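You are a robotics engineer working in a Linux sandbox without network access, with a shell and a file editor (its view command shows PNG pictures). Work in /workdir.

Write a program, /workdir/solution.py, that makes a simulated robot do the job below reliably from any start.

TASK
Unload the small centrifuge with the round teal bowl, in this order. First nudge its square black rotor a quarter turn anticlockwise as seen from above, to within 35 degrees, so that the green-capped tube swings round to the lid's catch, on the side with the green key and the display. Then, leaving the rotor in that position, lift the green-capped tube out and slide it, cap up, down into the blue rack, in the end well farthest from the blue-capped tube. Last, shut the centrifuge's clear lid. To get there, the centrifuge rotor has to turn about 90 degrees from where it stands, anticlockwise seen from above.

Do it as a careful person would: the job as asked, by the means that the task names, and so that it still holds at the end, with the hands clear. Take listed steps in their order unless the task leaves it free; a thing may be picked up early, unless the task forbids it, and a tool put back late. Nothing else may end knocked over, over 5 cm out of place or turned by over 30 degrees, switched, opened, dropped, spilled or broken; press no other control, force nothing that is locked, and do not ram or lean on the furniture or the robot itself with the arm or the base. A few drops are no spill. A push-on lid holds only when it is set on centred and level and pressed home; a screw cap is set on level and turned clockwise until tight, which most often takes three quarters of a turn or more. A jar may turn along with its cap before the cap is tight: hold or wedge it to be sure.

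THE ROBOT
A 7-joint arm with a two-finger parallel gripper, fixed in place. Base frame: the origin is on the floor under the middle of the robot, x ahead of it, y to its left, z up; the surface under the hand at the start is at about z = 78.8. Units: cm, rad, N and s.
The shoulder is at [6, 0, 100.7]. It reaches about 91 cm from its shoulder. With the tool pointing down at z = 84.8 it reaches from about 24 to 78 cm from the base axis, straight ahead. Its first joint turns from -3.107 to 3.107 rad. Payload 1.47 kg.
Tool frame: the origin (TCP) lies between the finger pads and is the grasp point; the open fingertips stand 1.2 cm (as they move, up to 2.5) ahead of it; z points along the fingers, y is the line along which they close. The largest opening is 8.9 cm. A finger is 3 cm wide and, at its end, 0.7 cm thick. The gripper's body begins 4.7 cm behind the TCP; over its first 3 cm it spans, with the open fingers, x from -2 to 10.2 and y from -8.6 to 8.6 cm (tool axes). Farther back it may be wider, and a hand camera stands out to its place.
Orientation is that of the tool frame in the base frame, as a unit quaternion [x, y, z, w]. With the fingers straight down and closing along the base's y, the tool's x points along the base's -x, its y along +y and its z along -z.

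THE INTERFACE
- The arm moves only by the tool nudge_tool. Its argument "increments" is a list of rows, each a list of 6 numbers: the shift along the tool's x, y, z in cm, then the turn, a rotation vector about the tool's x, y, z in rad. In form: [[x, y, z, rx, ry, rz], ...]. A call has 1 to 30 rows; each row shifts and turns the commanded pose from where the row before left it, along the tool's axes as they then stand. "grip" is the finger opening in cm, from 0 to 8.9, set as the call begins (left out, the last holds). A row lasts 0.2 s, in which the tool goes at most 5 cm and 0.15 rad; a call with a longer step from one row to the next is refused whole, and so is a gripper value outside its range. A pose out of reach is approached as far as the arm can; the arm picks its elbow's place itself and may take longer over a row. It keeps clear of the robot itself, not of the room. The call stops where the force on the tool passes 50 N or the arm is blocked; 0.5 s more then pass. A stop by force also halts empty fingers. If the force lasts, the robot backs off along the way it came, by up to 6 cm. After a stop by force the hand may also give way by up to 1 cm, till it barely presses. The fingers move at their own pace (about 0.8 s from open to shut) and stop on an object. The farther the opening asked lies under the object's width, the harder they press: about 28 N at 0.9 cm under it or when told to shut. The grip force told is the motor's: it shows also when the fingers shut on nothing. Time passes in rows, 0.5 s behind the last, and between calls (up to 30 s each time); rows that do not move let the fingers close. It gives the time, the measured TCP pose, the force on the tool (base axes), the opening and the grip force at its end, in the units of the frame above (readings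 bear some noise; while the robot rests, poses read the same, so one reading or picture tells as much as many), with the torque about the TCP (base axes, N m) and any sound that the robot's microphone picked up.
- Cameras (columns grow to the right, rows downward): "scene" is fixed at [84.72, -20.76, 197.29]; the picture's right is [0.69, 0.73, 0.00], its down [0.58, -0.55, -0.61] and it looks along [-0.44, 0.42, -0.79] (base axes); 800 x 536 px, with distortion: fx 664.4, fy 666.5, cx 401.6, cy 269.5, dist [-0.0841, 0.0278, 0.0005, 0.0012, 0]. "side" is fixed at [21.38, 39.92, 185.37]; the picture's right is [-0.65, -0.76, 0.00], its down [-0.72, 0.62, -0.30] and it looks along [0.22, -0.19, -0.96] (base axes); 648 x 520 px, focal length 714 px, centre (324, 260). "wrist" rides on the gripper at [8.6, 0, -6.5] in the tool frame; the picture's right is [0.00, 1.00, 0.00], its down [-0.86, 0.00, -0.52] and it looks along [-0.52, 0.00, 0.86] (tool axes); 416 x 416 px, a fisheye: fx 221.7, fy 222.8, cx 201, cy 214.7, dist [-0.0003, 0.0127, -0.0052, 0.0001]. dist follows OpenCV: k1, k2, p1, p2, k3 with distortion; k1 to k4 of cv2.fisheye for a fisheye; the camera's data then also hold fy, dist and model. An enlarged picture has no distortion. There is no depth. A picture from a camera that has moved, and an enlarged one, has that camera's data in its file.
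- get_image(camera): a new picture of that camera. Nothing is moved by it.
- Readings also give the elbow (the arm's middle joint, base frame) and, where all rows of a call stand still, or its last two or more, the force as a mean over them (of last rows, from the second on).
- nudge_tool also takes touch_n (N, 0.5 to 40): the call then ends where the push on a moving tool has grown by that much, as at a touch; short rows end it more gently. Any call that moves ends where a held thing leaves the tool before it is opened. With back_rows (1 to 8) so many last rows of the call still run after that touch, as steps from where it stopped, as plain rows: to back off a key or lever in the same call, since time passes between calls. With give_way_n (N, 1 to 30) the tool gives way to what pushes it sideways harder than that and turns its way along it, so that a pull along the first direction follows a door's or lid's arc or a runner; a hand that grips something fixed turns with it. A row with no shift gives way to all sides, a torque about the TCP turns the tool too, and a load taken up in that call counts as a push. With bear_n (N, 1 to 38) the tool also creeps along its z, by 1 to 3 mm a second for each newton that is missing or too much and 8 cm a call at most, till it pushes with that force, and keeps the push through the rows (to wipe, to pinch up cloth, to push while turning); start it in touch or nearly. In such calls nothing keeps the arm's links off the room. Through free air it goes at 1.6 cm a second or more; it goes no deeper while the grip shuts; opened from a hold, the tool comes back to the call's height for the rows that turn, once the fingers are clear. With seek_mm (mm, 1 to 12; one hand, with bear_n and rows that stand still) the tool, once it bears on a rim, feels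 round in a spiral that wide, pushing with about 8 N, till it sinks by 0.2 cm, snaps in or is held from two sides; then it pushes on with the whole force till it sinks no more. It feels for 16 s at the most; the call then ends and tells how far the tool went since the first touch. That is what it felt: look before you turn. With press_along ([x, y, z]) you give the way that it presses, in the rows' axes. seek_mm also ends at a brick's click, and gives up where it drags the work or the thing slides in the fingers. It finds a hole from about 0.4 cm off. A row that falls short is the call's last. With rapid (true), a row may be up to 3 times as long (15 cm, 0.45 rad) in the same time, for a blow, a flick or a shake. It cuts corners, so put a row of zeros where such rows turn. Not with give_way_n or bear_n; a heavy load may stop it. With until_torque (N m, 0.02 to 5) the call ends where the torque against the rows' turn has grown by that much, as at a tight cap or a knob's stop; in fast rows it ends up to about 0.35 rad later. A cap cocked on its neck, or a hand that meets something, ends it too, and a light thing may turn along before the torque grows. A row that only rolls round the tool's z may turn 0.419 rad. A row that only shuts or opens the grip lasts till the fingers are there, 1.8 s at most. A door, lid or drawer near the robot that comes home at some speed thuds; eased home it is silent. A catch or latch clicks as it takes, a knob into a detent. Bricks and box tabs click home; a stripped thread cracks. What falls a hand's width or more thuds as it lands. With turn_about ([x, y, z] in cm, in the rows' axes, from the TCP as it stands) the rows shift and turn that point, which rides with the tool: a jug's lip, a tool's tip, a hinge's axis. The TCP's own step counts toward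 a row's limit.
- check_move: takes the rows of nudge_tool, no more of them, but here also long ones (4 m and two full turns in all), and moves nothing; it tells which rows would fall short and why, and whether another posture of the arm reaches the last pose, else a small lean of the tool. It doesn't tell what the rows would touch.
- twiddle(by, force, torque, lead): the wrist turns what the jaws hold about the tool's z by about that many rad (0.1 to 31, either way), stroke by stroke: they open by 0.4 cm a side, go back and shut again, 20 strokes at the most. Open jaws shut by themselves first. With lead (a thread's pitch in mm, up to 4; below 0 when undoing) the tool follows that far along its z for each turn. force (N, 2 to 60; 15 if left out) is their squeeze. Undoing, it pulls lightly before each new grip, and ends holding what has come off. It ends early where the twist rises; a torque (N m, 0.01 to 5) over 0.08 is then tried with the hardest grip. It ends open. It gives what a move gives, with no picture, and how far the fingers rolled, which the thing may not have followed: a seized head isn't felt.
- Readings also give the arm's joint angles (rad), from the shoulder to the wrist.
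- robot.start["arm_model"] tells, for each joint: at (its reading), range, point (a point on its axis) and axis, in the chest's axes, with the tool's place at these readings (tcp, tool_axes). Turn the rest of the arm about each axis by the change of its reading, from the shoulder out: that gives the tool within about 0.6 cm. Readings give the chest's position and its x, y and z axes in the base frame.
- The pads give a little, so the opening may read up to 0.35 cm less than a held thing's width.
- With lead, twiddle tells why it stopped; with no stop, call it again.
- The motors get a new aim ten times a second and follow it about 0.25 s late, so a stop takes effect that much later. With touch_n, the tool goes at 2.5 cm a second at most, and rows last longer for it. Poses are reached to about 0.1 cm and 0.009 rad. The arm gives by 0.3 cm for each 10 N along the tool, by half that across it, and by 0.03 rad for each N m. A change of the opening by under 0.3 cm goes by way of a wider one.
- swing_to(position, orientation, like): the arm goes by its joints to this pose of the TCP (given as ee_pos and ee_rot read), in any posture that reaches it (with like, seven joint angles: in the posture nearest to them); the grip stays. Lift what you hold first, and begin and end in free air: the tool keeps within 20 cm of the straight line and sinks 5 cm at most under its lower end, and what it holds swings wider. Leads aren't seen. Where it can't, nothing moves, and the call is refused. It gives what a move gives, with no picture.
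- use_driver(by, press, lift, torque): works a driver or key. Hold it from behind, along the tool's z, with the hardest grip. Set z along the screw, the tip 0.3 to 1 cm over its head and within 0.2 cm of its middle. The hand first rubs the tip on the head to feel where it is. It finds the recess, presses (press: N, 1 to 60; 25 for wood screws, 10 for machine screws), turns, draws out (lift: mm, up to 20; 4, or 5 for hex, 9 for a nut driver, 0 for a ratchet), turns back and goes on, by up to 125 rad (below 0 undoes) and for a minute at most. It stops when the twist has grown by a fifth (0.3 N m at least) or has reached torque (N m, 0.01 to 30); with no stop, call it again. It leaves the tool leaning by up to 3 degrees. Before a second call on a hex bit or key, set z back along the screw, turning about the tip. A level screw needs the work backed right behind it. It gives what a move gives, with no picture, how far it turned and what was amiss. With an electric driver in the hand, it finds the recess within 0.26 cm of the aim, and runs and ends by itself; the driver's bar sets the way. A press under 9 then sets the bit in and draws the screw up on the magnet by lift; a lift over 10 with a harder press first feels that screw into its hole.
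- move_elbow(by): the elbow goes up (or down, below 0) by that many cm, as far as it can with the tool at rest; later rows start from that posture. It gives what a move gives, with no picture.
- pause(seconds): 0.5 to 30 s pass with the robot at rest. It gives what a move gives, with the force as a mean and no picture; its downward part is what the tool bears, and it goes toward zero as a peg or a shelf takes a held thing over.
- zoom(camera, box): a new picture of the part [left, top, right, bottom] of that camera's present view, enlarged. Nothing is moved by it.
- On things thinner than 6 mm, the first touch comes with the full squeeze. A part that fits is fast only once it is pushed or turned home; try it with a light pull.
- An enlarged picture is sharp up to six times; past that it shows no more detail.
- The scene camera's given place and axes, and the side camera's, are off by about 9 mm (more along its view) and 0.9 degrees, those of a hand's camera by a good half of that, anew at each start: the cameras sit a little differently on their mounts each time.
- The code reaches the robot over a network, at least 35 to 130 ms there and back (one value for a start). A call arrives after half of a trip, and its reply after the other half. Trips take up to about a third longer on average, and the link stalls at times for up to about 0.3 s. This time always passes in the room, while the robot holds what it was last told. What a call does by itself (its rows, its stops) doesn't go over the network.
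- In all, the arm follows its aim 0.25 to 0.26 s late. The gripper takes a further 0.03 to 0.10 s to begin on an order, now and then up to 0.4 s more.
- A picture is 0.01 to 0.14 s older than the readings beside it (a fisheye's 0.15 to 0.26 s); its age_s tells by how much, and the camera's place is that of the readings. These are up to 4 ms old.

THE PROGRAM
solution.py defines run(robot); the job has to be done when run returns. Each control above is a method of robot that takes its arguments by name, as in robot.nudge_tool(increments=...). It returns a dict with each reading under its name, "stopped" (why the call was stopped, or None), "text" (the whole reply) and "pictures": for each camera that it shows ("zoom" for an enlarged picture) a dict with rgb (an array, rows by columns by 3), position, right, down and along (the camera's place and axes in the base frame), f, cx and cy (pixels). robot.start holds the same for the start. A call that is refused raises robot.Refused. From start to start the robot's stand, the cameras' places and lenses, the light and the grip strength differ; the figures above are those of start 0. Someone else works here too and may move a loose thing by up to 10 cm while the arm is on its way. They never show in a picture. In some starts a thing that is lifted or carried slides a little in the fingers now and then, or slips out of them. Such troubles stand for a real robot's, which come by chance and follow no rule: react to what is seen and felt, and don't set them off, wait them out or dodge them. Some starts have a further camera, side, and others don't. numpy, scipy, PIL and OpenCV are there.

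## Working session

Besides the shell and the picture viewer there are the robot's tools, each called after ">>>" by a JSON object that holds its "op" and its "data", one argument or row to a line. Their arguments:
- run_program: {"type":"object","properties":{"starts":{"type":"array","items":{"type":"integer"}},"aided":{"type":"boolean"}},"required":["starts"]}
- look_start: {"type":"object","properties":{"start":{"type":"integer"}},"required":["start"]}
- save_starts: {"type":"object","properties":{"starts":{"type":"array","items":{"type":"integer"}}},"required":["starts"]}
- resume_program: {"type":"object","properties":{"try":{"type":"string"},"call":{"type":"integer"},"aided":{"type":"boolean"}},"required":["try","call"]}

Start 0 reads:
clock: 0.0
ee_pos: [2.53, 31.95, 125.57]
ee_rot: [0.0, 1.0, 0.0, 0.0]
ft_force: [0.2, 0.0, 0.5]
ft_torque: [0.01, 0.01, 0.01]
finger_gap: 8.87
gripper_force: 0.1
joint angles: [1.674, -0.321, 0.003, 1.506, 0.002, 1.957, -1.464]
elbow: [6.43, -4.25, 130.26]
chest position: [0.01, -0.0, 100.7]
chest axes: [[1.0, 0.0, 0.0], [0.0, 1.0, 0.0], [0.0, 0.0, 1.0]]
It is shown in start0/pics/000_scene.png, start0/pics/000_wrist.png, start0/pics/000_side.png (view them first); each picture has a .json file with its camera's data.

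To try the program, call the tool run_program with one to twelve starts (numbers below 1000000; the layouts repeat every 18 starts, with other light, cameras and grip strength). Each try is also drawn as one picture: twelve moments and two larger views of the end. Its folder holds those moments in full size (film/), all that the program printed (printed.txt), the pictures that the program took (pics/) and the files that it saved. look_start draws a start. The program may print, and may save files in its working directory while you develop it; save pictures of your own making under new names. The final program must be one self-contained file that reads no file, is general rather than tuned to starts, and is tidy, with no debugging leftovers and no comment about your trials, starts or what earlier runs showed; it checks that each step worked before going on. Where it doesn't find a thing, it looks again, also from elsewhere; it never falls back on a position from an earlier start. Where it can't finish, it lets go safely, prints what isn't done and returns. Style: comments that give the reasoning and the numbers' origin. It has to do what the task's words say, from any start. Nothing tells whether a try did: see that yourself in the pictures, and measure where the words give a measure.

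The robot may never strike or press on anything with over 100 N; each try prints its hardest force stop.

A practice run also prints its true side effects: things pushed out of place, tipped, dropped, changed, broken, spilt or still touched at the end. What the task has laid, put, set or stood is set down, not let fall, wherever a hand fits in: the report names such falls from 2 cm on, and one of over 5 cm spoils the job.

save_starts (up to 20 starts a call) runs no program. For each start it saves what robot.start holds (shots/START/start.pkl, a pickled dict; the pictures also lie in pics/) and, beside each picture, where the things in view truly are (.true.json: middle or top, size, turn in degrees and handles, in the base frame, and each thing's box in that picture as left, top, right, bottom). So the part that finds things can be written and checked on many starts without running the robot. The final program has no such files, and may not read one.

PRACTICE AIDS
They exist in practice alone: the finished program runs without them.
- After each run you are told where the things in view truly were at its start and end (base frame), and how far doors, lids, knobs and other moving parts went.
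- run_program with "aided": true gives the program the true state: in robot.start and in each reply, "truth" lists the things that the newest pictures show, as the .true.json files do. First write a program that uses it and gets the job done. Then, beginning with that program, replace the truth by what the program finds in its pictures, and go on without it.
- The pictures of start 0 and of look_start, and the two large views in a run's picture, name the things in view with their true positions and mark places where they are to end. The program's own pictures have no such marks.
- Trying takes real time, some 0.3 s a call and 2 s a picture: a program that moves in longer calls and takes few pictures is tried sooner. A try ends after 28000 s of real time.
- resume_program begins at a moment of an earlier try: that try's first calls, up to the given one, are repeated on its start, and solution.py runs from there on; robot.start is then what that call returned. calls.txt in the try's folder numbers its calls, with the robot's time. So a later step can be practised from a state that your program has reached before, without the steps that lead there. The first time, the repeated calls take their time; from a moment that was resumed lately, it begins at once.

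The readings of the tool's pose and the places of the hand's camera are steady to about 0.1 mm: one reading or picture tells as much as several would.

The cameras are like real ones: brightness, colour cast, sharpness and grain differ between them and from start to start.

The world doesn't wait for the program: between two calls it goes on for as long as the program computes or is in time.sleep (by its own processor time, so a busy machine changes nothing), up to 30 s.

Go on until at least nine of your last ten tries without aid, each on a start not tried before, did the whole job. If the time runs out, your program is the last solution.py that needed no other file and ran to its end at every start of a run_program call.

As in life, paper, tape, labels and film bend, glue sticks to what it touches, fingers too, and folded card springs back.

```bash
cd /workdir; ls -laR . | head -50; cat start0/pics/*.json; nproc; free -g; python3 -c "import cv2, scipy, numpy, sys; print(cv2.__version__, scipy.__version__, numpy.__version__, sys.version)"
```

```text
.:
total 16
drwxr-xr-x  4 agent agent 4096 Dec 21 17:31 .
drwxr-xr-x 22 root  root  4096 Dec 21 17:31 ..
drwxr-xr-x  2 agent agent 4096 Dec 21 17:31 pics
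drwxr-xr-x  3 agent agent 4096 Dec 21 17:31 start0

./pics:
total 8
drwxr-xr-x 2 agent agent 4096 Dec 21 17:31 .
drwxr-xr-x 4 agent agent 4096 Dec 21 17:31 ..

./start0:
total 12
drwxr-xr-x 3 agent agent 4096 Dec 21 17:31 .
drwxr-xr-x 4 agent agent 4096 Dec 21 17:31 ..
drwxr-xr-x 2 agent agent 4096 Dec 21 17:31 pics

./start0/pics:
total 1268
drwxr-xr-x 2 agent agent   4096 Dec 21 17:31 .
drwxr-xr-x 3 agent agent   4096 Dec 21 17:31 ..
-rw-r--r-- 1 agent agent    273 Jan  1  1970 000_scene.json
-rw-r--r-- 1 agent agent 558714 Jan  1  1970 000_scene.png
-rw-r--r-- 1 agent agent    194 Jan  1  1970 000_side.json
-rw-r--r-- 1 agent agent 473560 Jan  1  1970 000_side.png
-rw-r--r-- 1 agent agent    270 Jan  1  1970 000_wrist.json
-rw-r--r-- 1 agent agent 240383 Jan  1  1970 000_wrist.png
{"position": [84.72, -20.76, 197.29], "right": [0.688, 0.7257, 0.0], "down": [0.5752, -0.5453, -0.6097], "along": [-0.4425, 0.4195, -0.7926], "f": 664.4, "cx": 401.6, "cy": 269.5, "fy": 666.5, "dist": [-0.0841, 0.0278, 0.0005, 0.0012, 0], "model": "radial", "age_s": 0.062}{"position": [21.38, 39.92, 185.37], "right": [-0.6522, -0.758, 0.0], "down": [-0.7242, 0.6232, -0.2952], "along": [0.2238, -0.1925, -0.9554], "f": 714.3, "cx": 324.0, "cy": 260.0, "age_s": 0.1}{"position": [-6.19, 31.91, 131.96], "right": [0.0001, 1.0, -0.0011], "down": [0.8556, 0.0004, 0.5176], "along": [0.5176, -0.001, -0.8556], "f": 221.7, "cx": 201.0, "cy": 214.7, "fy": 222.8, "dist": [-0.0003, 0.0127, -0.0052, 0.0001], "model": "fisheye", "age_s": 0.217}2
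               total        used        free      shared  buff/cache   available
Mem:               3           0           3           0           0           3
Swap:              0           0           0
4.12.0 1.16.1 2.3.5 3.13.15 (main, Aug  5 2026, 12:25:43) [GCC 15.3.0]
```

View /workdir/start0/pics/000_scene.png

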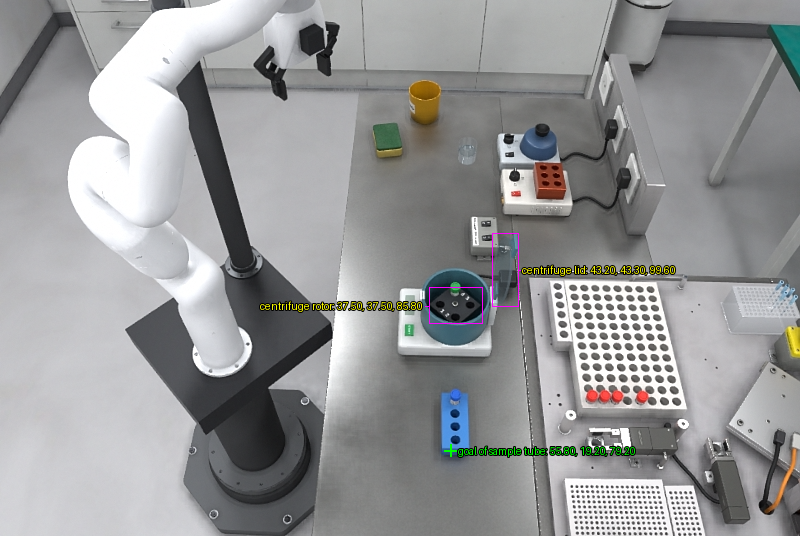

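View /workdir/start0/pics/000_wrist.png

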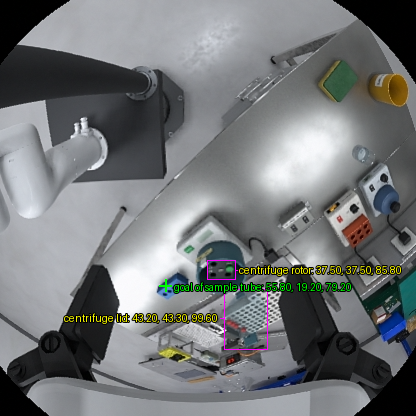

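View /workdir/start0/pics/000_side.png

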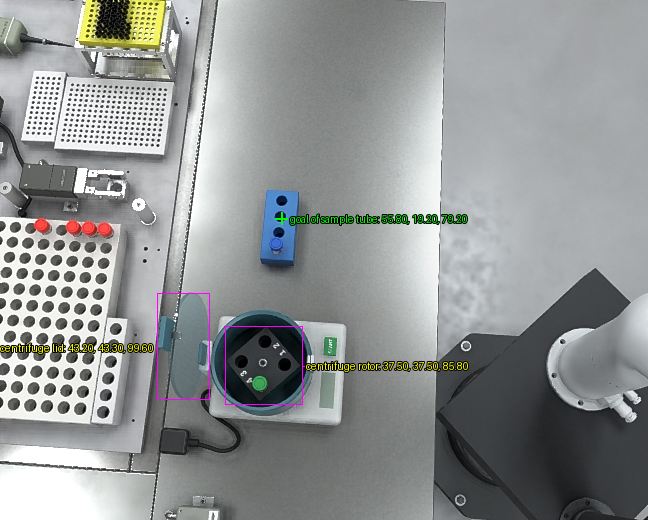

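>>> {"op": "save_starts", "data": {
  "starts": [0,1,2,3,4,5,6,7,8,9,10,11,12,13,14,15,16,17]
}}

```text
shots/0: start.pkl, pics/000_scene.true.json, pics/000_wrist.true.json, pics/000_side.true.json
shots/1: start.pkl, pics/000_scene.true.json, pics/000_wrist.true.json, pics/000_side.true.json
shots/2: start.pkl, pics/000_scene.true.json, pics/000_wrist.true.json, pics/000_side.true.json
shots/3: start.pkl, pics/000_scene.true.json, pics/000_wrist.true.json, pics/000_side.true.json
shots/4: start.pkl, pics/000_scene.true.json, pics/000_wrist.true.json, pics/000_side.true.json
shots/5: start.pkl, pics/000_scene.true.json, pics/000_wrist.true.json, pics/000_side.true.json
shots/6: start.pkl, pics/000_scene.true.json, pics/000_wrist.true.json, pics/000_side.true.json
shots/7: start.pkl, pics/000_scene.true.json, pics/000_wrist.true.json, pics/000_side.true.json
shots/8: start.pkl, pics/000_scene.true.json, pics/000_wrist.true.json, pics/000_side.true.json
shots/9: start.pkl, pics/000_scene.true.json, pics/000_wrist.true.json, pics/000_side.true.json
shots/10: start.pkl, pics/000_scene.true.json, pics/000_wrist.true.json, pics/000_side.true.json
shots/11: start.pkl, pics/000_scene.true.json, pics/000_wrist.true.json, pics/000_side.true.json
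shots/12: start.pkl, pics/000_scene.true.json, pics/000_wrist.true.json, pics/000_side.true.json
shots/13: start.pkl, pics/000_scene.true.json, pics/000_wrist.true.json, pics/000_side.true.json
shots/14: start.pkl, pics/000_scene.true.json, pics/000_wrist.true.json, pics/000_side.true.json
shots/15: start.pkl, pics/000_scene.true.json, pics/000_wrist.true.json, pics/000_side.true.json
shots/16: start.pkl, pics/000_scene.true.json, pics/000_wrist.true.json, pics/000_side.true.json
shots/17: start.pkl, pics/000_scene.true.json, pics/000_wrist.true.json, pics/000_side.true.json
```

```bash
cd /workdir; ls shots/0 shots/0/pics; cat shots/0/pics/000_scene.true.json; echo; cat shots/0/pics/000_side.true.json; echo; python3 -c "
import pickle
s=pickle.load(open('shots/0/start.pkl','rb'))
for k,v in s.items():
    if k=='pictures':
        for c,p in v.items(): print(c,{a:(b if a!='rgb' else b.shape) for a,b in p.items()})
    else: print(k,':',v)
"
```

```text
shots/0:
pics
start.pkl

shots/0/pics:
000_scene.json
000_scene.png
000_scene.true.json
000_side.json
000_side.png
000_side.true.json
000_wrist.json
000_wrist.png
000_wrist.true.json
{"time_s": 0.0, "things": [{"name": "centrifuge rotor", "centre": [37.5, 37.5, 85.8], "moves": "turns", "axis": [0.0, 0.0, 1.0], "pivot": [37.5, 37.5, 84.8], "now": 45.0, "shut_open": [0.0, 360.0], "box": [429, 287, 482, 323]}, {"name": "blue rack fourth well", "top": [55.8, 19.2, 79.2], "size": [1.7, 1.7], "yaw": -45.0}, {"name": "centrifuge lid", "centre": [43.2, 43.3, 99.6], "handles": [[44.0, 44.1, 107.0]], "moves": "turns", "axis": [-0.71, 0.71, 0.0], "pivot": [42.6, 42.7, 91.8], "now": 98.8, "shut_open": [0.0, 100.0], "box": [492, 233, 518, 306]}]}
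{"time_s": 0.0, "things": [{"name": "centrifuge rotor", "centre": [37.5, 37.5, 85.8], "moves": "turns", "axis": [0.0, 0.0, 1.0], "pivot": [37.5, 37.5, 84.8], "now": 45.0, "shut_open": [0.0, 360.0], "box": [225, 326, 302, 404]}, {"name": "blue rack fourth well", "top": [55.8, 19.2, 79.2], "size": [1.7, 1.7], "yaw": -45.0}, {"name": "centrifuge lid", "centre": [43.2, 43.3, 99.6], "handles": [[44.0, 44.1, 107.0]], "moves": "turns", "axis": [-0.71, 0.71, 0.0], "pivot": [42.6, 42.7, 91.8], "now": 98.8, "shut_open": [0.0, 100.0], "box": [157, 293, 209, 399]}]}
stopped : None
text : clock: 0.0
ee_pos: [2.53, 31.95, 125.57]
ee_rot: [0.0, 1.0, 0.0, 0.0]
ft_force: [0.2, 0.0, 0.5]
ft_torque: [0.01, 0.01, 0.01]
finger_gap: 8.87
gripper_force: 0.1
joint angles: [1.674, -0.321, 0.003, 1.506, 0.002, 1.957, -1.464]
elbow: [6.43, -4.25, 130.26]
chest position: [0.01, -0.0, 100.7]
chest axes: [[1.0, 0.0, 0.0], [0.0, 1.0, 0.0], [0.0, 0.0, 1.0]]
clock : 0.0
ee_pos : [2.53, 31.95, 125.57]
ee_rot : [0.0, 1.0, 0.0, 0.0]
ft_force : [0.2, 0.0, 0.5]
ft_torque : [0.01, 0.01, 0.01]
finger_gap : 8.87
gripper_force : 0.1
joint angles : [1.674, -0.321, 0.003, 1.506, 0.002, 1.957, -1.464]
elbow : [6.43, -4.25, 130.26]
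chest position : [0.01, -0.0, 100.7]
chest axes : [[1.0, 0.0, 0.0], [0.0, 1.0, 0.0], [0.0, 0.0, 1.0]]
scene {'position': array([ 84.72, -20.76, 197.29]), 'right': array([0.688 , 0.7257, 0.    ]), 'down': array([ 0.5752, -0.5453, -0.6097]), 'along': array([-0.4425,  0.4195, -0.7926]), 'f': 664.4, 'cx': 401.6, 'cy': 269.5, 'fy': 666.5, 'dist': array([-0.0841,  0.0278,  0.0005,  0.0012,  0.    ]), 'model': 'radial', 'age_s': 0.062, 'rgb': (536, 800, 3)}
wrist {'position': array([ -6.19,  31.91, 131.96]), 'right': array([ 1.0e-04,  1.0e+00, -1.1e-03]), 'down': array([8.556e-01, 4.000e-04, 5.176e-01]), 'along': array([ 0.5176, -0.001 , -0.8556]), 'f': 221.7, 'cx': 201.0, 'cy': 214.7, 'fy': 222.8, 'dist': array([-0.0003,  0.0127, -0.0052,  0.0001]), 'model': 'fisheye', 'age_s': 0.217, 'rgb': (416, 416, 3)}
side {'position': array([ 21.38,  39.92, 185.37]), 'right': array([-0.6522, -0.758 ,  0.    ]), 'down': array([-0.7242,  0.6232, -0.2952]), 'along': array([ 0.2238, -0.1925, -0.9554]), 'f': 714.3, 'cx': 324.0, 'cy': 260.0, 'age_s': 0.1, 'rgb': (520, 648, 3)}
arm_model : {'at': [1.67342, -0.32149, 0.00367, 1.50587, 0.00122, 1.95721, -1.46416], 'range': [[-3.05433, 3.05433], [-2.02458, 2.05949], [-3.05433, 3.05433], [-0.05236, 3.15905], [-3.05433, 3.05433], [-1.65806, 3.10669], [-3.05433, 3.05433]], 'point': [[6.0, 0.0, 0.0], [6.0, 0.0, 0.0], [6.95, -9.21, 27.8], [6.42, -4.26, 29.46], [3.35, 24.38, 49.54], [3.35, 24.38, 49.54], [2.54, 31.94, 39.84]], 'axis': [[0.0, 0.0, 1.0], [-0.9947, -0.1024, 0.0], [0.0324, -0.3144, 0.9488], [-0.9944, -0.1059, -0.0012], [-0.0985, 0.921, 0.3769], [-0.9943, -0.1064, 0.0], [0.0, 0.0, -1.0]], 'slides': [False, False, False, False, False, False, False], 'tcp': [2.54, 31.94, 24.86], 'tool_axes': [[-1.0, 0.0, 0.0], [0.0, 1.0, 0.0], [0.0, 0.0, -1.0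]]}
```

```bash
cd /workdir; python3 -c "
import pickle,json,numpy as np
for i in range(18):
    s=pickle.load(open(f'shots/{i}/start.pkl','rb'))
    print(i,s['ee_pos'],s['ee_rot'],s['joint angles'],s['chest position'],list(s['pictures']))
    for c,p in s['pictures'].items(): print('    ',c,p['position'],p['along'],p['f'],p['rgb'].shape,p.get('model'))
    seen={}
    for c in s['pictures']:
        for t in json.load(open(f'shots/{i}/pics/000_{c}.true.json'))['things']:
            t.pop('box',None); seen[t['name']]=t
    for t in seen.values(): print('      ',{k:v for k,v in t.items() if k not in('moves','shut_open')})
"
python3 -c "
import cv2,numpy as np
for c,n in(('scene',(533,357)),('side',(432,346))):
  for h in range(2):
    ims=[cv2.resize(cv2.imread(f'/workdir/shots/{i}/pics/000_{c}.png'),n,interpolation=cv2.INTER_AREA) for i in range(9*h,9*h+9)]
    cv2.imwrite(f'/tmp/{c}{h}.png',np.vstack([np.hstack(ims[3*r:3*r+3]) for r in range(3)]))
"
```

```text
0 [2.53, 31.95, 125.57] [0.0, 1.0, 0.0, 0.0] [1.674, -0.321, 0.003, 1.506, 0.002, 1.957, -1.464] [0.01, -0.0, 100.7] ['scene', 'wrist', 'side']
     scene [ 84.72 -20.76 197.29] [-0.4425  0.4195 -0.7926] 664.4 (536, 800, 3) radial
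     wrist [ -6.19  31.91 131.96] [ 0.5176 -0.001  -0.8556] 221.7 (416, 416, 3) fisheye
     side [ 21.38  39.92 185.37] [ 0.2238 -0.1925 -0.9554] 714.3 (520, 648, 3) None
       {'name': 'centrifuge rotor', 'centre': [37.5, 37.5, 85.8], 'axis': [0.0, 0.0, 1.0], 'pivot': [37.5, 37.5, 84.8], 'now': 45.0}
       {'name': 'blue rack fourth well', 'top': [55.8, 19.2, 79.2], 'size': [1.7, 1.7], 'yaw': -45.0}
       {'name': 'centrifuge lid', 'centre': [43.2, 43.3, 99.6], 'handles': [[44.0, 44.1, 107.0]], 'axis': [-0.71, 0.71, 0.0], 'pivot': [42.6, 42.7, 91.8], 'now': 98.8}
1 [21.0, 33.04, 127.17] [0.0, 1.0, 0.0, 0.0] [1.18, -0.148, -0.03, 1.286, -0.005, 2.004, -1.993] [-0.01, 0.02, 100.71] ['scene', 'wrist', 'side']
     scene [ 52.38 -29.43 158.39] [-0.2344  0.7563 -0.6107] 565.8 (536, 800, 3) radial
     wrist [ 12.45  33.1  133.57] [ 0.5178  0.0009 -0.8555] 221.7 (416, 416, 3) fisheye
     side [ 75.4    9.89 212.11] [-0.3222  0.2039 -0.9245] 714.3 (520, 648, 3) None
       {'name': 'centrifuge rotor', 'centre': [37.5, 44.6, 85.8], 'axis': [0.0, 0.0, 1.0], 'pivot': [37.5, 44.6, 84.8], 'now': 45.0}
       {'name': 'sample tube', 'centre': [35.4, 46.7, 86.9], 'size': [1.6, 1.6, 5.6], 'yaw': -45.0, 'tilt': 0, 'foot_top_z': [84.1, 89.7]}
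       {'name': 'blue rack fourth well', 'top': [55.8, 26.2, 79.2], 'size': [1.7, 1.7], 'yaw': -45.0}
       {'name': 'centrifuge lid', 'centre': [43.2, 50.3, 99.6], 'handles': [[44.0, 51.1, 107.0]], 'axis': [-0.71, 0.71, 0.0], 'pivot': [42.6, 49.7, 91.8], 'now': 98.8}
       {'name': 'tube cap', 'centre': [35.4, 46.7, 89.3], 'size': [1.9, 1.9, 1.2], 'yaw': -45.0, 'tilt': 0, 'foot_top_z': [88.7, 89.9]}
2 [31.57, 23.16, 122.21] [0.0, 1.0, 0.0, 0.0] [0.737, -0.312, -0.002, 1.609, 0.0, 1.843, -2.407] [0.02, 0.0, 100.7] ['scene', 'wrist', 'side']
     scene [ 35.96  90.76 149.83] [-0.0424 -0.804  -0.5931] 664.4 (536, 800, 3) radial
     wrist [ 22.91  23.02 128.55] [ 5.174e-01  6.000e-04 -8.557e-01] 221.7 (416, 416, 3) fisheye
     side [ 31.74  35.15 219.67] [-0.019  -0.0869 -0.996 ] 714.3 (520, 648, 3) None
       {'name': 'centrifuge rotor', 'centre': [33.9, 41.1, 85.8], 'axis': [0.0, 0.0, 1.0], 'pivot': [33.9, 41.1, 84.8], 'now': 45.0}
       {'name': 'sample tube', 'centre': [46.7, 28.2, 82.0], 'size': [1.6, 1.6, 5.6], 'yaw': -45.0, 'tilt': 0, 'foot_top_z': [79.2, 84.8]}
       {'name': 'blue rack fourth well', 'top': [52.2, 22.7, 79.2], 'size': [1.7, 1.7], 'yaw': -45.0}
       {'name': 'centrifuge lid', 'centre': [39.7, 46.8, 99.6], 'handles': [[40.5, 47.6, 107.0]], 'axis': [-0.71, 0.71, 0.0], 'pivot': [39.1, 46.2, 91.8], 'now': 98.8}
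       {'name': 'tube cap', 'centre': [46.7, 28.2, 84.4], 'size': [1.9, 1.9, 1.2], 'yaw': -45.0, 'tilt': 0, 'foot_top_z': [83.7, 85.0]}
       {'name': 'centrifuge start key', 'centre': [30.1, 32.1, 83.5], 'handles': [[30.1, 32.1, 83.7]], 'axis': [0.0, 0.0, -1.0], 'now': -0.0}
       {'name': 'mini centrifuge', 'centre': [32.8, 39.9, 85.2], 'size': [14.4, 19.2, 12.8], 'yaw': -45.0, 'tilt': 0, 'foot_top_z': [78.8, 91.6]}
3 [15.55, 28.01, 130.42] [0.0, 1.0, 0.0, 0.0] [1.234, -0.274, 0.005, 1.285, 0.002, 2.131, -1.902] [-0.01, 0.0, 100.68] ['scene', 'wrist', 'side']
     scene [ 55.97 -63.19 177.18] [-0.2021  0.7728 -0.6017] 664.4 (536, 800, 3) radial
     wrist [  6.95  27.95 136.81] [ 0.5169  0.0021 -0.8561] 221.7 (416, 416, 3) fisheye
     side [ 65.7   17.98 178.28] [-0.409   0.1464 -0.9007] 555.1 (520, 648, 3) None
       {'name': 'centrifuge rotor', 'centre': [37.5, 37.5, 85.8], 'axis': [0.0, 0.0, 1.0], 'pivot': [37.5, 37.5, 84.8], 'now': 45.0}
       {'name': 'sample tube', 'centre': [35.4, 39.6, 86.9], 'size': [1.6, 1.6, 5.6], 'yaw': -45.0, 'tilt': 0, 'foot_top_z': [84.1, 89.7]}
       {'name': 'blue rack fourth well', 'top': [55.8, 19.2, 79.2], 'size': [1.7, 1.7], 'yaw': -45.0}
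       {'name': 'centrifuge lid', 'centre': [43.2, 43.3, 99.6], 'handles': [[44.0, 44.1, 107.0]], 'axis': [-0.71, 0.71, 0.0], 'pivot': [42.6, 42.7, 91.8], 'now': 98.8}
4 [19.88, 33.72, 125.84] [0.0, 1.0, 0.0, 0.0] [1.208, -0.176, -0.021, 1.361, -0.003, 1.957, -1.957] [-0.0, -0.0, 100.71] ['scene', 'wrist', 'side']
     scene [118.06  43.18 184.99] [-0.6987 -0.0962 -0.709 ] 664.4 (536, 800, 3) radial
     wrist [ 11.33  33.68 132.25] [ 5.167e-01  6.000e-04 -8.562e-01] 221.7 (416, 416, 3) fisheye
     side [ 56.9    1.3  214.93] [-0.1935  0.2654 -0.9445] 714.3 (520, 648, 3) None
       {'name': 'centrifuge rotor', 'centre': [37.5, 44.6, 85.8], 'axis': [0.0, 0.0, 1.0], 'pivot': [37.5, 44.6, 84.8], 'now': 45.0}
       {'name': 'sample tube', 'centre': [35.4, 46.7, 86.9], 'size': [1.6, 1.6, 5.6], 'yaw': -45.0, 'tilt': 0, 'foot_top_z': [84.1, 89.7]}
       {'name': 'blue rack fourth well', 'top': [55.8, 26.2, 79.2], 'size': [1.7, 1.7], 'yaw': -45.0}
       {'name': 'centrifuge lid', 'centre': [43.2, 50.3, 99.6], 'handles': [[44.0, 51.1, 107.0]], 'axis': [-0.71, 0.71, 0.0], 'pivot': [42.6, 49.7, 91.8], 'now': 98.8}
       {'name': 'tube cap', 'centre': [35.4, 46.7, 89.3], 'size': [1.9, 1.9, 1.2], 'yaw': -45.0, 'tilt': 0, 'foot_top_z': [88.7, 89.9]}
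       {'name': 'centrifuge start key', 'centre': [33.7, 35.7, 83.5], 'handles': [[33.7, 35.7, 83.7]], 'axis': [0.0, 0.0, -1.0], 'now': -0.0}
5 [10.98, 37.59, 120.88] [0.0, 1.0, 0.0, 0.0] [1.424, -0.223, 0.012, 1.571, 0.002, 1.794, -1.705] [-0.02, 0.02, 100.69] ['scene', 'wrist', 'side']
     scene [ 85.33  -2.94 153.46] [-0.6506  0.4066 -0.6414] 509.7 (536, 800, 3) radial
     wrist [  2.39  37.48 127.3 ] [ 5.174e-01  6.000e-04 -8.558e-01] 221.7 (416, 416, 3) fisheye
     side [ 30.3   20.92 184.59] [ 0.0516  0.1482 -0.9876] 592.5 (520, 648, 3) None
       {'name': 'centrifuge rotor', 'centre': [33.9, 41.0, 85.8], 'axis': [0.0, 0.0, 1.0], 'pivot': [33.9, 41.0, 84.8], 'now': 45.0}
       {'name': 'sample tube', 'centre': [31.8, 43.1, 86.9], 'size': [1.6, 1.6, 5.6], 'yaw': -45.0, 'tilt': 0, 'foot_top_z': [84.1, 89.7]}
       {'name': 'blue rack fourth well', 'top': [52.3, 22.7, 79.2], 'size': [1.7, 1.7], 'yaw': -45.0}
       {'name': 'centrifuge lid', 'centre': [39.7, 46.8, 99.6], 'handles': [[40.5, 47.6, 107.0]], 'axis': [-0.71, 0.71, 0.0], 'pivot': [39.1, 46.2, 91.8], 'now': 98.8}
       {'name': 'tube cap', 'centre': [31.8, 43.1, 89.3], 'size': [1.9, 1.9, 1.2], 'yaw': -45.0, 'tilt': 0, 'foot_top_z': [88.7, 89.9]}
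       {'name': 'centrifuge start key', 'centre': [30.1, 32.1, 83.5], 'handles': [[30.1, 32.1, 83.7]], 'axis': [0.0, 0.0, -1.0], 'now': -0.0}
       {'name': 'mini centrifuge', 'centre': [32.8, 39.9, 85.2], 'size': [14.4, 19.2, 12.8], 'yaw': -45.0, 'tilt': 0, 'foot_top_z': [78.8, 91.6]}
6 [31.6, 5.2, 127.26] [0.0, 1.0, 0.0, 0.0] [1.293, -0.616, -0.503, 1.529, -0.337, 2.142, -2.457] [-0.01, -0.0, 100.7] ['scene', 'wrist', 'side']
     scene [ 62.52 -35.67 155.25] [-0.3588  0.7246 -0.5883] 550.5 (536, 800, 3) radial
     wrist [ 22.95   5.12 133.64] [ 0.5172  0.0012 -0.8559] 221.7 (416, 416, 3) fisheye
     side [ 49.83  19.08 184.14] [-0.1369  0.1168 -0.9837] 714.3 (520, 648, 3) None
       {'name': 'centrifuge rotor', 'centre': [37.5, 37.5, 85.8], 'axis': [0.0, 0.0, 1.0], 'pivot': [37.5, 37.5, 84.8], 'now': 45.0}
       {'name': 'sample tube', 'centre': [35.4, 39.6, 86.9], 'size': [1.6, 1.6, 5.6], 'yaw': -45.0, 'tilt': 0, 'foot_top_z': [84.1, 89.7]}
       {'name': 'blue rack fourth well', 'top': [55.8, 19.2, 79.2], 'size': [1.7, 1.7], 'yaw': -45.0}
       {'name': 'centrifuge lid', 'centre': [43.2, 43.3, 99.6], 'handles': [[44.0, 44.1, 107.0]], 'axis': [-0.71, 0.71, 0.0], 'pivot': [42.6, 42.7, 91.8], 'now': 98.8}
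7 [35.71, 29.41, 118.02] [0.0, 1.0, 0.0, 0.0] [0.768, -0.133, 0.01, 1.569, 0.002, 1.705, -2.363] [0.02, -0.01, 100.68] ['scene', 'wrist', 'side']
     scene [ -2.12  65.88 163.52] [ 0.5043 -0.4278 -0.7501] 664.4 (536, 800, 3) radial
     wrist [ 27.03  29.37 124.45] [ 5.177e-01 -2.000e-04 -8.556e-01] 221.7 (416, 416, 3) fisheye
     side [ 67.9   18.64 178.45] [-0.3379  0.1824 -0.9234] 714.3 (520, 648, 3) None
       {'name': 'centrifuge rotor', 'centre': [37.5, 44.6, 85.8], 'axis': [0.0, 0.0, 1.0], 'pivot': [37.5, 44.6, 84.8], 'now': 45.0}
       {'name': 'sample tube', 'centre': [50.3, 31.8, 82.0], 'size': [1.6, 1.6, 5.6], 'yaw': -45.0, 'tilt': 0, 'foot_top_z': [79.2, 84.8]}
       {'name': 'blue rack fourth well', 'top': [55.8, 26.3, 79.2], 'size': [1.7, 1.7], 'yaw': -45.0}
       {'name': 'centrifuge lid', 'centre': [43.2, 50.3, 99.6], 'handles': [[44.0, 51.2, 107.0]], 'axis': [-0.71, 0.71, 0.0], 'pivot': [42.6, 49.7, 91.8], 'now': 98.8}
       {'name': 'tube cap', 'centre': [50.3, 31.8, 84.4], 'size': [1.9, 1.9, 1.2], 'yaw': -45.0, 'tilt': 0, 'foot_top_z': [83.7, 85.0]}
       {'name': 'centrifuge start key', 'centre': [33.6, 35.7, 83.5], 'handles': [[33.6, 35.7, 83.7]], 'axis': [0.0, 0.0, -1.0], 'now': -0.0}
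       {'name': 'mini centrifuge', 'centre': [36.3, 43.5, 85.2], 'size': [14.4, 19.2, 12.8], 'yaw': -45.0, 'tilt': 0, 'foot_top_z': [78.8, 91.6]}
       {'name': 'blue tube rack', 'centre': [53.0, 29.0, 80.4], 'size': [11.0, 4.8, 3.2], 'yaw': -45.0, 'tilt': 0, 'foot_top_z': [78.8, 82.0]}
8 [28.3, 15.02, 128.46] [0.0, 1.0, 0.0, 0.0] [1.002, -0.428, -0.229, 1.468, -0.108, 2.089, -2.402] [0.0, 0.0, 100.71] ['scene', 'wrist', 'side']
     scene [ 99.09  23.71 151.1 ] [-0.7887  0.0697 -0.6108] 542.0 (536, 800, 3) radial
     wrist [ 19.62  14.95 134.86] [ 5.170e-01  1.000e-04 -8.559e-01] 221.7 (416, 416, 3) fisheye
     side [ 27.05  15.67 184.38] [ 0.1395  0.1775 -0.9742] 589.2 (520, 648, 3) None
       {'name': 'centrifuge rotor', 'centre': [33.9, 41.0, 85.8], 'axis': [0.0, 0.0, 1.0], 'pivot': [33.9, 41.0, 84.8], 'now': 45.0}
       {'name': 'sample tube', 'centre': [31.8, 43.1, 86.9], 'size': [1.6, 1.6, 5.6], 'yaw': -45.0, 'tilt': 0, 'foot_top_z': [84.1, 89.7]}
       {'name': 'blue rack fourth well', 'top': [52.3, 22.7, 79.2], 'size': [1.7, 1.7], 'yaw': -45.0}
       {'name': 'centrifuge lid', 'centre': [39.7, 46.8, 99.6], 'handles': [[40.5, 47.6, 107.0]], 'axis': [-0.71, 0.71, 0.0], 'pivot': [39.1, 46.2, 91.8], 'now': 98.8}
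9 [23.94, 21.26, 129.69] [0.0, 1.0, 0.0, 0.0] [0.88, -0.349, -0.007, 1.377, -0.002, 2.114, -2.269] [-0.02, -0.0, 100.7] ['scene', 'wrist', 'side']
     scene [ 91.97  -7.04 151.48] [-0.6575  0.4755 -0.5844] 528.6 (536, 800, 3) radial
     wrist [ 15.39  21.25 136.09] [ 5.163e-01  5.000e-04 -8.564e-01] 221.7 (416, 416, 3) fisheye
     side [ 40.14  23.07 184.96] [-0.039   0.1399 -0.9894] 643.9 (520, 648, 3) None
       {'name': 'centrifuge rotor', 'centre': [37.5, 44.6, 85.8], 'axis': [0.0, 0.0, 1.0], 'pivot': [37.5, 44.6, 84.8], 'now': 45.0}
       {'name': 'sample tube', 'centre': [35.3, 46.7, 86.9], 'size': [1.6, 1.6, 5.6], 'yaw': -45.0, 'tilt': 0, 'foot_top_z': [84.1, 89.7]}
       {'name': 'blue rack fourth well', 'top': [55.8, 26.3, 79.2], 'size': [1.7, 1.7], 'yaw': -45.0}
       {'name': 'centrifuge lid', 'centre': [43.2, 50.3, 99.6], 'handles': [[44.0, 51.2, 107.0]], 'axis': [-0.71, 0.71, 0.0], 'pivot': [42.6, 49.7, 91.8], 'now': 98.8}
10 [29.89, 11.57, 125.8] [0.0, 1.0, 0.0, 0.001] [1.161, -0.548, -0.365, 1.611, -0.211, 2.039, -2.393] [-0.0, -0.02, 100.72] ['scene', 'wrist', 'side']
     scene [ 96.68  33.13 153.62] [-0.7681 -0.0413 -0.639 ] 549.6 (536, 800, 3) radial
     wrist [ 21.17  11.55 132.23] [ 5.165e-01 -2.000e-04 -8.563e-01] 221.7 (416, 416, 3) fisheye
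     side [ 40.97  26.28 184.83] [-0.0781  0.015  -0.9968] 665.0 (520, 648, 3) None
       {'name': 'centrifuge rotor', 'centre': [33.9, 41.1, 85.8], 'axis': [0.0, 0.0, 1.0], 'pivot': [33.9, 41.1, 84.8], 'now': 45.0}
       {'name': 'sample tube', 'centre': [31.8, 43.1, 86.9], 'size': [1.6, 1.6, 5.6], 'yaw': -45.0, 'tilt': 0, 'foot_top_z': [84.1, 89.7]}
       {'name': 'blue rack fourth well', 'top': [52.2, 22.7, 79.2], 'size': [1.7, 1.7], 'yaw': -45.0}
       {'name': 'centrifuge lid', 'centre': [39.7, 46.8, 99.6], 'handles': [[40.5, 47.6, 107.0]], 'axis': [-0.71, 0.71, 0.0], 'pivot': [39.1, 46.2, 91.8], 'now': 98.8}
11 [17.42, 38.54, 122.32] [0.0, 1.0, 0.0, 0.0] [1.267, -0.122, 0.014, 1.424, 0.002, 1.84, -1.861] [-0.0, -0.0, 100.71] ['scene', 'wrist', 'side']
     scene [ 75.2    5.91 167.74] [-0.5089  0.3033 -0.8056] 568.4 (536, 800, 3) radial
     wrist [  8.73  38.51 128.72] [ 5.178e-01 -6.000e-04 -8.555e-01] 221.7 (416, 416, 3) fisheye
     side [ 38.17  -3.07 215.12] [-0.0801  0.2883 -0.9542] 714.3 (520, 648, 3) None
       {'name': 'centrifuge rotor', 'centre': [33.9, 41.1, 85.8], 'axis': [0.0, 0.0, 1.0], 'pivot': [33.9, 41.1, 84.8], 'now': 45.0}
       {'name': 'sample tube', 'centre': [31.8, 43.1, 86.9], 'size': [1.6, 1.6, 5.6], 'yaw': -45.0, 'tilt': 0, 'foot_top_z': [84.1, 89.7]}
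       {'name': 'blue rack fourth well', 'top': [52.2, 22.7, 79.2], 'size': [1.7, 1.7], 'yaw': -45.0}
       {'name': 'centrifuge lid', 'centre': [39.7, 46.8, 99.6], 'handles': [[40.5, 47.6, 107.0]], 'axis': [-0.71, 0.71, 0.0], 'pivot': [39.1, 46.2, 91.8], 'now': 98.8}
       {'name': 'tube cap', 'centre': [31.8, 43.1, 89.3], 'size': [1.9, 1.9, 1.2], 'yaw': -45.0, 'tilt': 0, 'foot_top_z': [88.7, 89.9]}
       {'name': 'centrifuge start key', 'centre': [30.1, 32.1, 83.5], 'handles': [[30.1, 32.1, 83.7]], 'axis': [0.0, 0.0, -1.0], 'now': -0.0}
       {'name': 'mini centrifuge', 'centre': [32.8, 39.9, 85.2], 'size': [14.4, 19.2, 12.8], 'yaw': -45.0, 'tilt': 0, 'foot_top_z': [78.8, 91.6]}
12 [32.32, 22.09, 124.11] [0.0, 1.0, 0.0, 0.0] [0.778, -0.281, -0.059, 1.518, -0.017, 1.904, -2.426] [-0.0, -0.0, 100.69] ['scene', 'wrist', 'side']
     scene [ 78.04   2.01 167.75] [-0.5248  0.3361 -0.7821] 580.0 (536, 800, 3) radial
     wrist [ 23.59  22.09 130.49] [ 5.168e-01 -1.000e-04 -8.561e-01] 221.7 (416, 416, 3) fisheye
     side [ 35.28  51.68 180.43] [-0.032  -0.2592 -0.9653] 714.3 (520, 648, 3) None
       {'name': 'centrifuge rotor', 'centre': [33.9, 41.1, 85.8], 'axis': [0.0, 0.0, 1.0], 'pivot': [33.9, 41.1, 84.8], 'now': 45.0}
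       {'name': 'sample tube', 'centre': [31.8, 43.1, 86.9], 'size': [1.6, 1.6, 5.6], 'yaw': -45.0, 'tilt': 0, 'foot_top_z': [84.1, 89.7]}
       {'name': 'blue rack fourth well', 'top': [52.2, 22.7, 79.2], 'size': [1.7, 1.7], 'yaw': -45.0}
       {'name': 'centrifuge lid', 'centre': [39.7, 46.8, 99.6], 'handles': [[40.5, 47.6, 107.0]], 'axis': [-0.71, 0.71, 0.0], 'pivot': [39.1, 46.2, 91.8], 'now': 98.8}
       {'name': 'tube cap', 'centre': [46.7, 28.2, 84.4], 'size': [1.9, 1.9, 1.2], 'yaw': -45.0, 'tilt': 0, 'foot_top_z': [83.7, 85.0]}
       {'name': 'centrifuge start key', 'centre': [30.1, 32.1, 83.5], 'handles': [[30.1, 32.1, 83.7]], 'axis': [0.0, 0.0, -1.0], 'now': -0.0}
13 [10.69, 37.68, 120.99] [0.0, 1.0, 0.0, 0.0] [1.433, -0.22, 0.01, 1.566, 0.002, 1.796, -1.698] [0.01, 0.01, 100.69] ['scene', 'wrist', 'side']
     scene [ 50.17 -30.58 154.98] [-0.2619  0.7565 -0.5993] 543.2 (536, 800, 3) radial
     wrist [  1.99  37.69 127.39] [ 5.170e-01 -3.000e-04 -8.559e-01] 221.7 (416, 416, 3) fisheye
     side [ 39.69  23.68 184.29] [-0.1041  0.1294 -0.9861] 652.7 (520, 648, 3) None
       {'name': 'centrifuge rotor', 'centre': [33.9, 41.1, 85.8], 'axis': [0.0, 0.0, 1.0], 'pivot': [33.9, 41.1, 84.8], 'now': 45.0}
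       {'name': 'sample tube', 'centre': [31.8, 43.1, 86.9], 'size': [1.6, 1.6, 5.6], 'yaw': -45.0, 'tilt': 0, 'foot_top_z': [84.1, 89.7]}
       {'name': 'blue rack fourth well', 'top': [52.2, 22.7, 79.2], 'size': [1.7, 1.7], 'yaw': -45.0}
       {'name': 'centrifuge lid', 'centre': [39.7, 46.8, 99.6], 'handles': [[40.5, 47.6, 107.0]], 'axis': [-0.71, 0.71, 0.0], 'pivot': [39.1, 46.2, 91.8], 'now': 98.8}
       {'name': 'tube cap', 'centre': [31.8, 43.1, 89.3], 'size': [1.9, 1.9, 1.2], 'yaw': -45.0, 'tilt': 0, 'foot_top_z': [88.7, 89.9]}
       {'name': 'centrifuge start key', 'centre': [30.1, 32.1, 83.5], 'handles': [[30.1, 32.1, 83.7]], 'axis': [0.0, 0.0, -1.0], 'now': -0.0}
       {'name': 'mini centrifuge', 'centre': [32.8, 39.9, 85.2], 'size': [14.4, 19.2, 12.8], 'yaw': -45.0, 'tilt': 0, 'foot_top_z': [78.8, 91.6]}
14 [27.44, 27.95, 123.65] [0.0, 1.0, 0.0, 0.0] [0.908, -0.264, 0.007, 1.52, 0.002, 1.885, -2.229] [0.01, 0.01, 100.71] ['scene', 'wrist', 'side']
     scene [-30.59  34.19 151.35] [ 0.8555 -0.078  -0.5119] 664.4 (536, 800, 3) radial
     wrist [ 18.9   27.92 130.02] [ 5.162e-01 -4.000e-04 -8.565e-01] 221.7 (416, 416, 3) fisheye
     side [ 49.69  30.02 183.38] [-0.2242  0.0093 -0.9745] 714.3 (520, 648, 3) None
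       {'name': 'centrifuge rotor', 'centre': [33.9, 41.1, 85.8], 'axis': [0.0, 0.0, 1.0], 'pivot': [33.9, 41.1, 84.8], 'now': 45.0}
       {'name': 'sample tube', 'centre': [31.8, 43.1, 86.9], 'size': [1.6, 1.6, 5.6], 'yaw': -45.0, 'tilt': 0, 'foot_top_z': [84.1, 89.7]}
       {'name': 'blue rack fourth well', 'top': [52.2, 22.7, 79.2], 'size': [1.7, 1.7], 'yaw': -45.0}
       {'name': 'centrifuge lid', 'centre': [39.7, 46.8, 99.6], 'handles': [[40.5, 47.6, 107.0]], 'axis': [-0.71, 0.71, 0.0], 'pivot': [39.1, 46.2, 91.8], 'now': 98.8}
       {'name': 'tube cap', 'centre': [46.7, 28.2, 84.4], 'size': [1.9, 1.9, 1.2], 'yaw': -45.0, 'tilt': 0, 'foot_top_z': [83.7, 85.0]}
       {'name': 'centrifuge start key', 'centre': [30.1, 32.1, 83.5], 'handles': [[30.1, 32.1, 83.7]], 'axis': [0.0, 0.0, -1.0], 'now': -0.0}
       {'name': 'mini centrifuge', 'centre': [32.8, 39.9, 85.2], 'size': [14.4, 19.2, 12.8], 'yaw': -45.0, 'tilt': 0, 'foot_top_z': [78.8, 91.6]}
15 [0.6, 39.16, 126.46] [0.0, 1.0, 0.0, 0.0] [1.595, -0.052, 0.105, 1.208, 0.005, 1.986, -1.44] [-0.0, 0.0, 100.7] ['scene', 'wrist', 'side']
     scene [ 86.18 -29.74 186.09] [-0.4876  0.5192 -0.7019] 664.4 (536, 800, 3) radial
     wrist [ -7.94  39.18 132.86] [ 5.180e-01  2.000e-04 -8.554e-01] 221.7 (416, 416, 3) fisheye
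     side [ 54.57  29.56 182.78] [-0.377   0.0191 -0.926 ] 527.9 (520, 648, 3) None
       {'name': 'centrifuge rotor', 'centre': [33.9, 41.1, 85.8], 'axis': [0.0, 0.0, 1.0], 'pivot': [33.9, 41.1, 84.8], 'now': 45.0}
       {'name': 'blue rack fourth well', 'top': [52.2, 22.7, 79.2], 'size': [1.7, 1.7], 'yaw': -45.0}
       {'name': 'centrifuge lid', 'centre': [39.7, 46.8, 99.6], 'handles': [[40.5, 47.6, 107.0]], 'axis': [-0.71, 0.71, 0.0], 'pivot': [39.1, 46.2, 91.8], 'now': 98.8}
16 [11.73, 29.8, 130.16] [0.0, 1.0, 0.0, 0.0] [1.326, -0.26, 0.037, 1.281, 0.01, 2.119, -1.773] [-0.01, 0.0, 100.7] ['scene', 'wrist', 'side']
     scene [ 30.45  95.31 143.5 ] [ 0.0172 -0.8635 -0.5041] 661.7 (536, 800, 3) radial
     wrist [  3.11  29.72 136.57] [ 5.175e-01  1.000e-04 -8.557e-01] 221.7 (416, 416, 3) fisheye
     side [ 37.    33.06 184.13] [-0.0637 -0.0848 -0.9944] 549.4 (520, 648, 3) None
       {'name': 'centrifuge rotor', 'centre': [33.9, 41.1, 85.8], 'axis': [0.0, 0.0, 1.0], 'pivot': [33.9, 41.1, 84.8], 'now': 45.0}
       {'name': 'sample tube', 'centre': [31.8, 43.1, 86.9], 'size': [1.6, 1.6, 5.6], 'yaw': -45.0, 'tilt': 0, 'foot_top_z': [84.1, 89.7]}
       {'name': 'blue rack fourth well', 'top': [52.2, 22.7, 79.2], 'size': [1.7, 1.7], 'yaw': -45.0}
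       {'name': 'centrifuge lid', 'centre': [39.7, 46.8, 99.6], 'handles': [[40.5, 47.6, 107.0]], 'axis': [-0.71, 0.71, 0.0], 'pivot': [39.1, 46.2, 91.8], 'now': 98.8}
17 [37.59, 7.02, 124.01] [0.0, 1.0, 0.0, 0.0] [1.333, -0.52, -0.654, 1.56, -0.337, 1.986, -2.536] [-0.01, -0.01, 100.7] ['scene', 'wrist', 'side']
     scene [ 73.74 -14.83 161.97] [-0.4812  0.5429 -0.6882] 547.7 (536, 800, 3) radial
     wrist [ 29.06   7.02 130.41] [ 5.169e-01  7.000e-04 -8.561e-01] 221.7 (416, 416, 3) fisheye
     side [ 17.02  26.16 183.36] [ 0.1767  0.0518 -0.9829] 626.9 (520, 648, 3) None
       {'name': 'centrifuge rotor', 'centre': [33.9, 41.1, 85.8], 'axis': [0.0, 0.0, 1.0], 'pivot': [33.9, 41.1, 84.8], 'now': 45.0}
       {'name': 'sample tube', 'centre': [31.8, 43.1, 86.9], 'size': [1.6, 1.6, 5.6], 'yaw': -45.0, 'tilt': 0, 'foot_top_z': [84.1, 89.7]}
       {'name': 'blue rack fourth well', 'top': [52.2, 22.7, 79.2], 'size': [1.7, 1.7], 'yaw': -45.0}
       {'name': 'centrifuge lid', 'centre': [39.7, 46.8, 99.6], 'handles': [[40.5, 47.6, 107.0]], 'axis': [-0.71, 0.71, 0.0], 'pivot': [39.1, 46.2, 91.8], 'now': 98.8}
```

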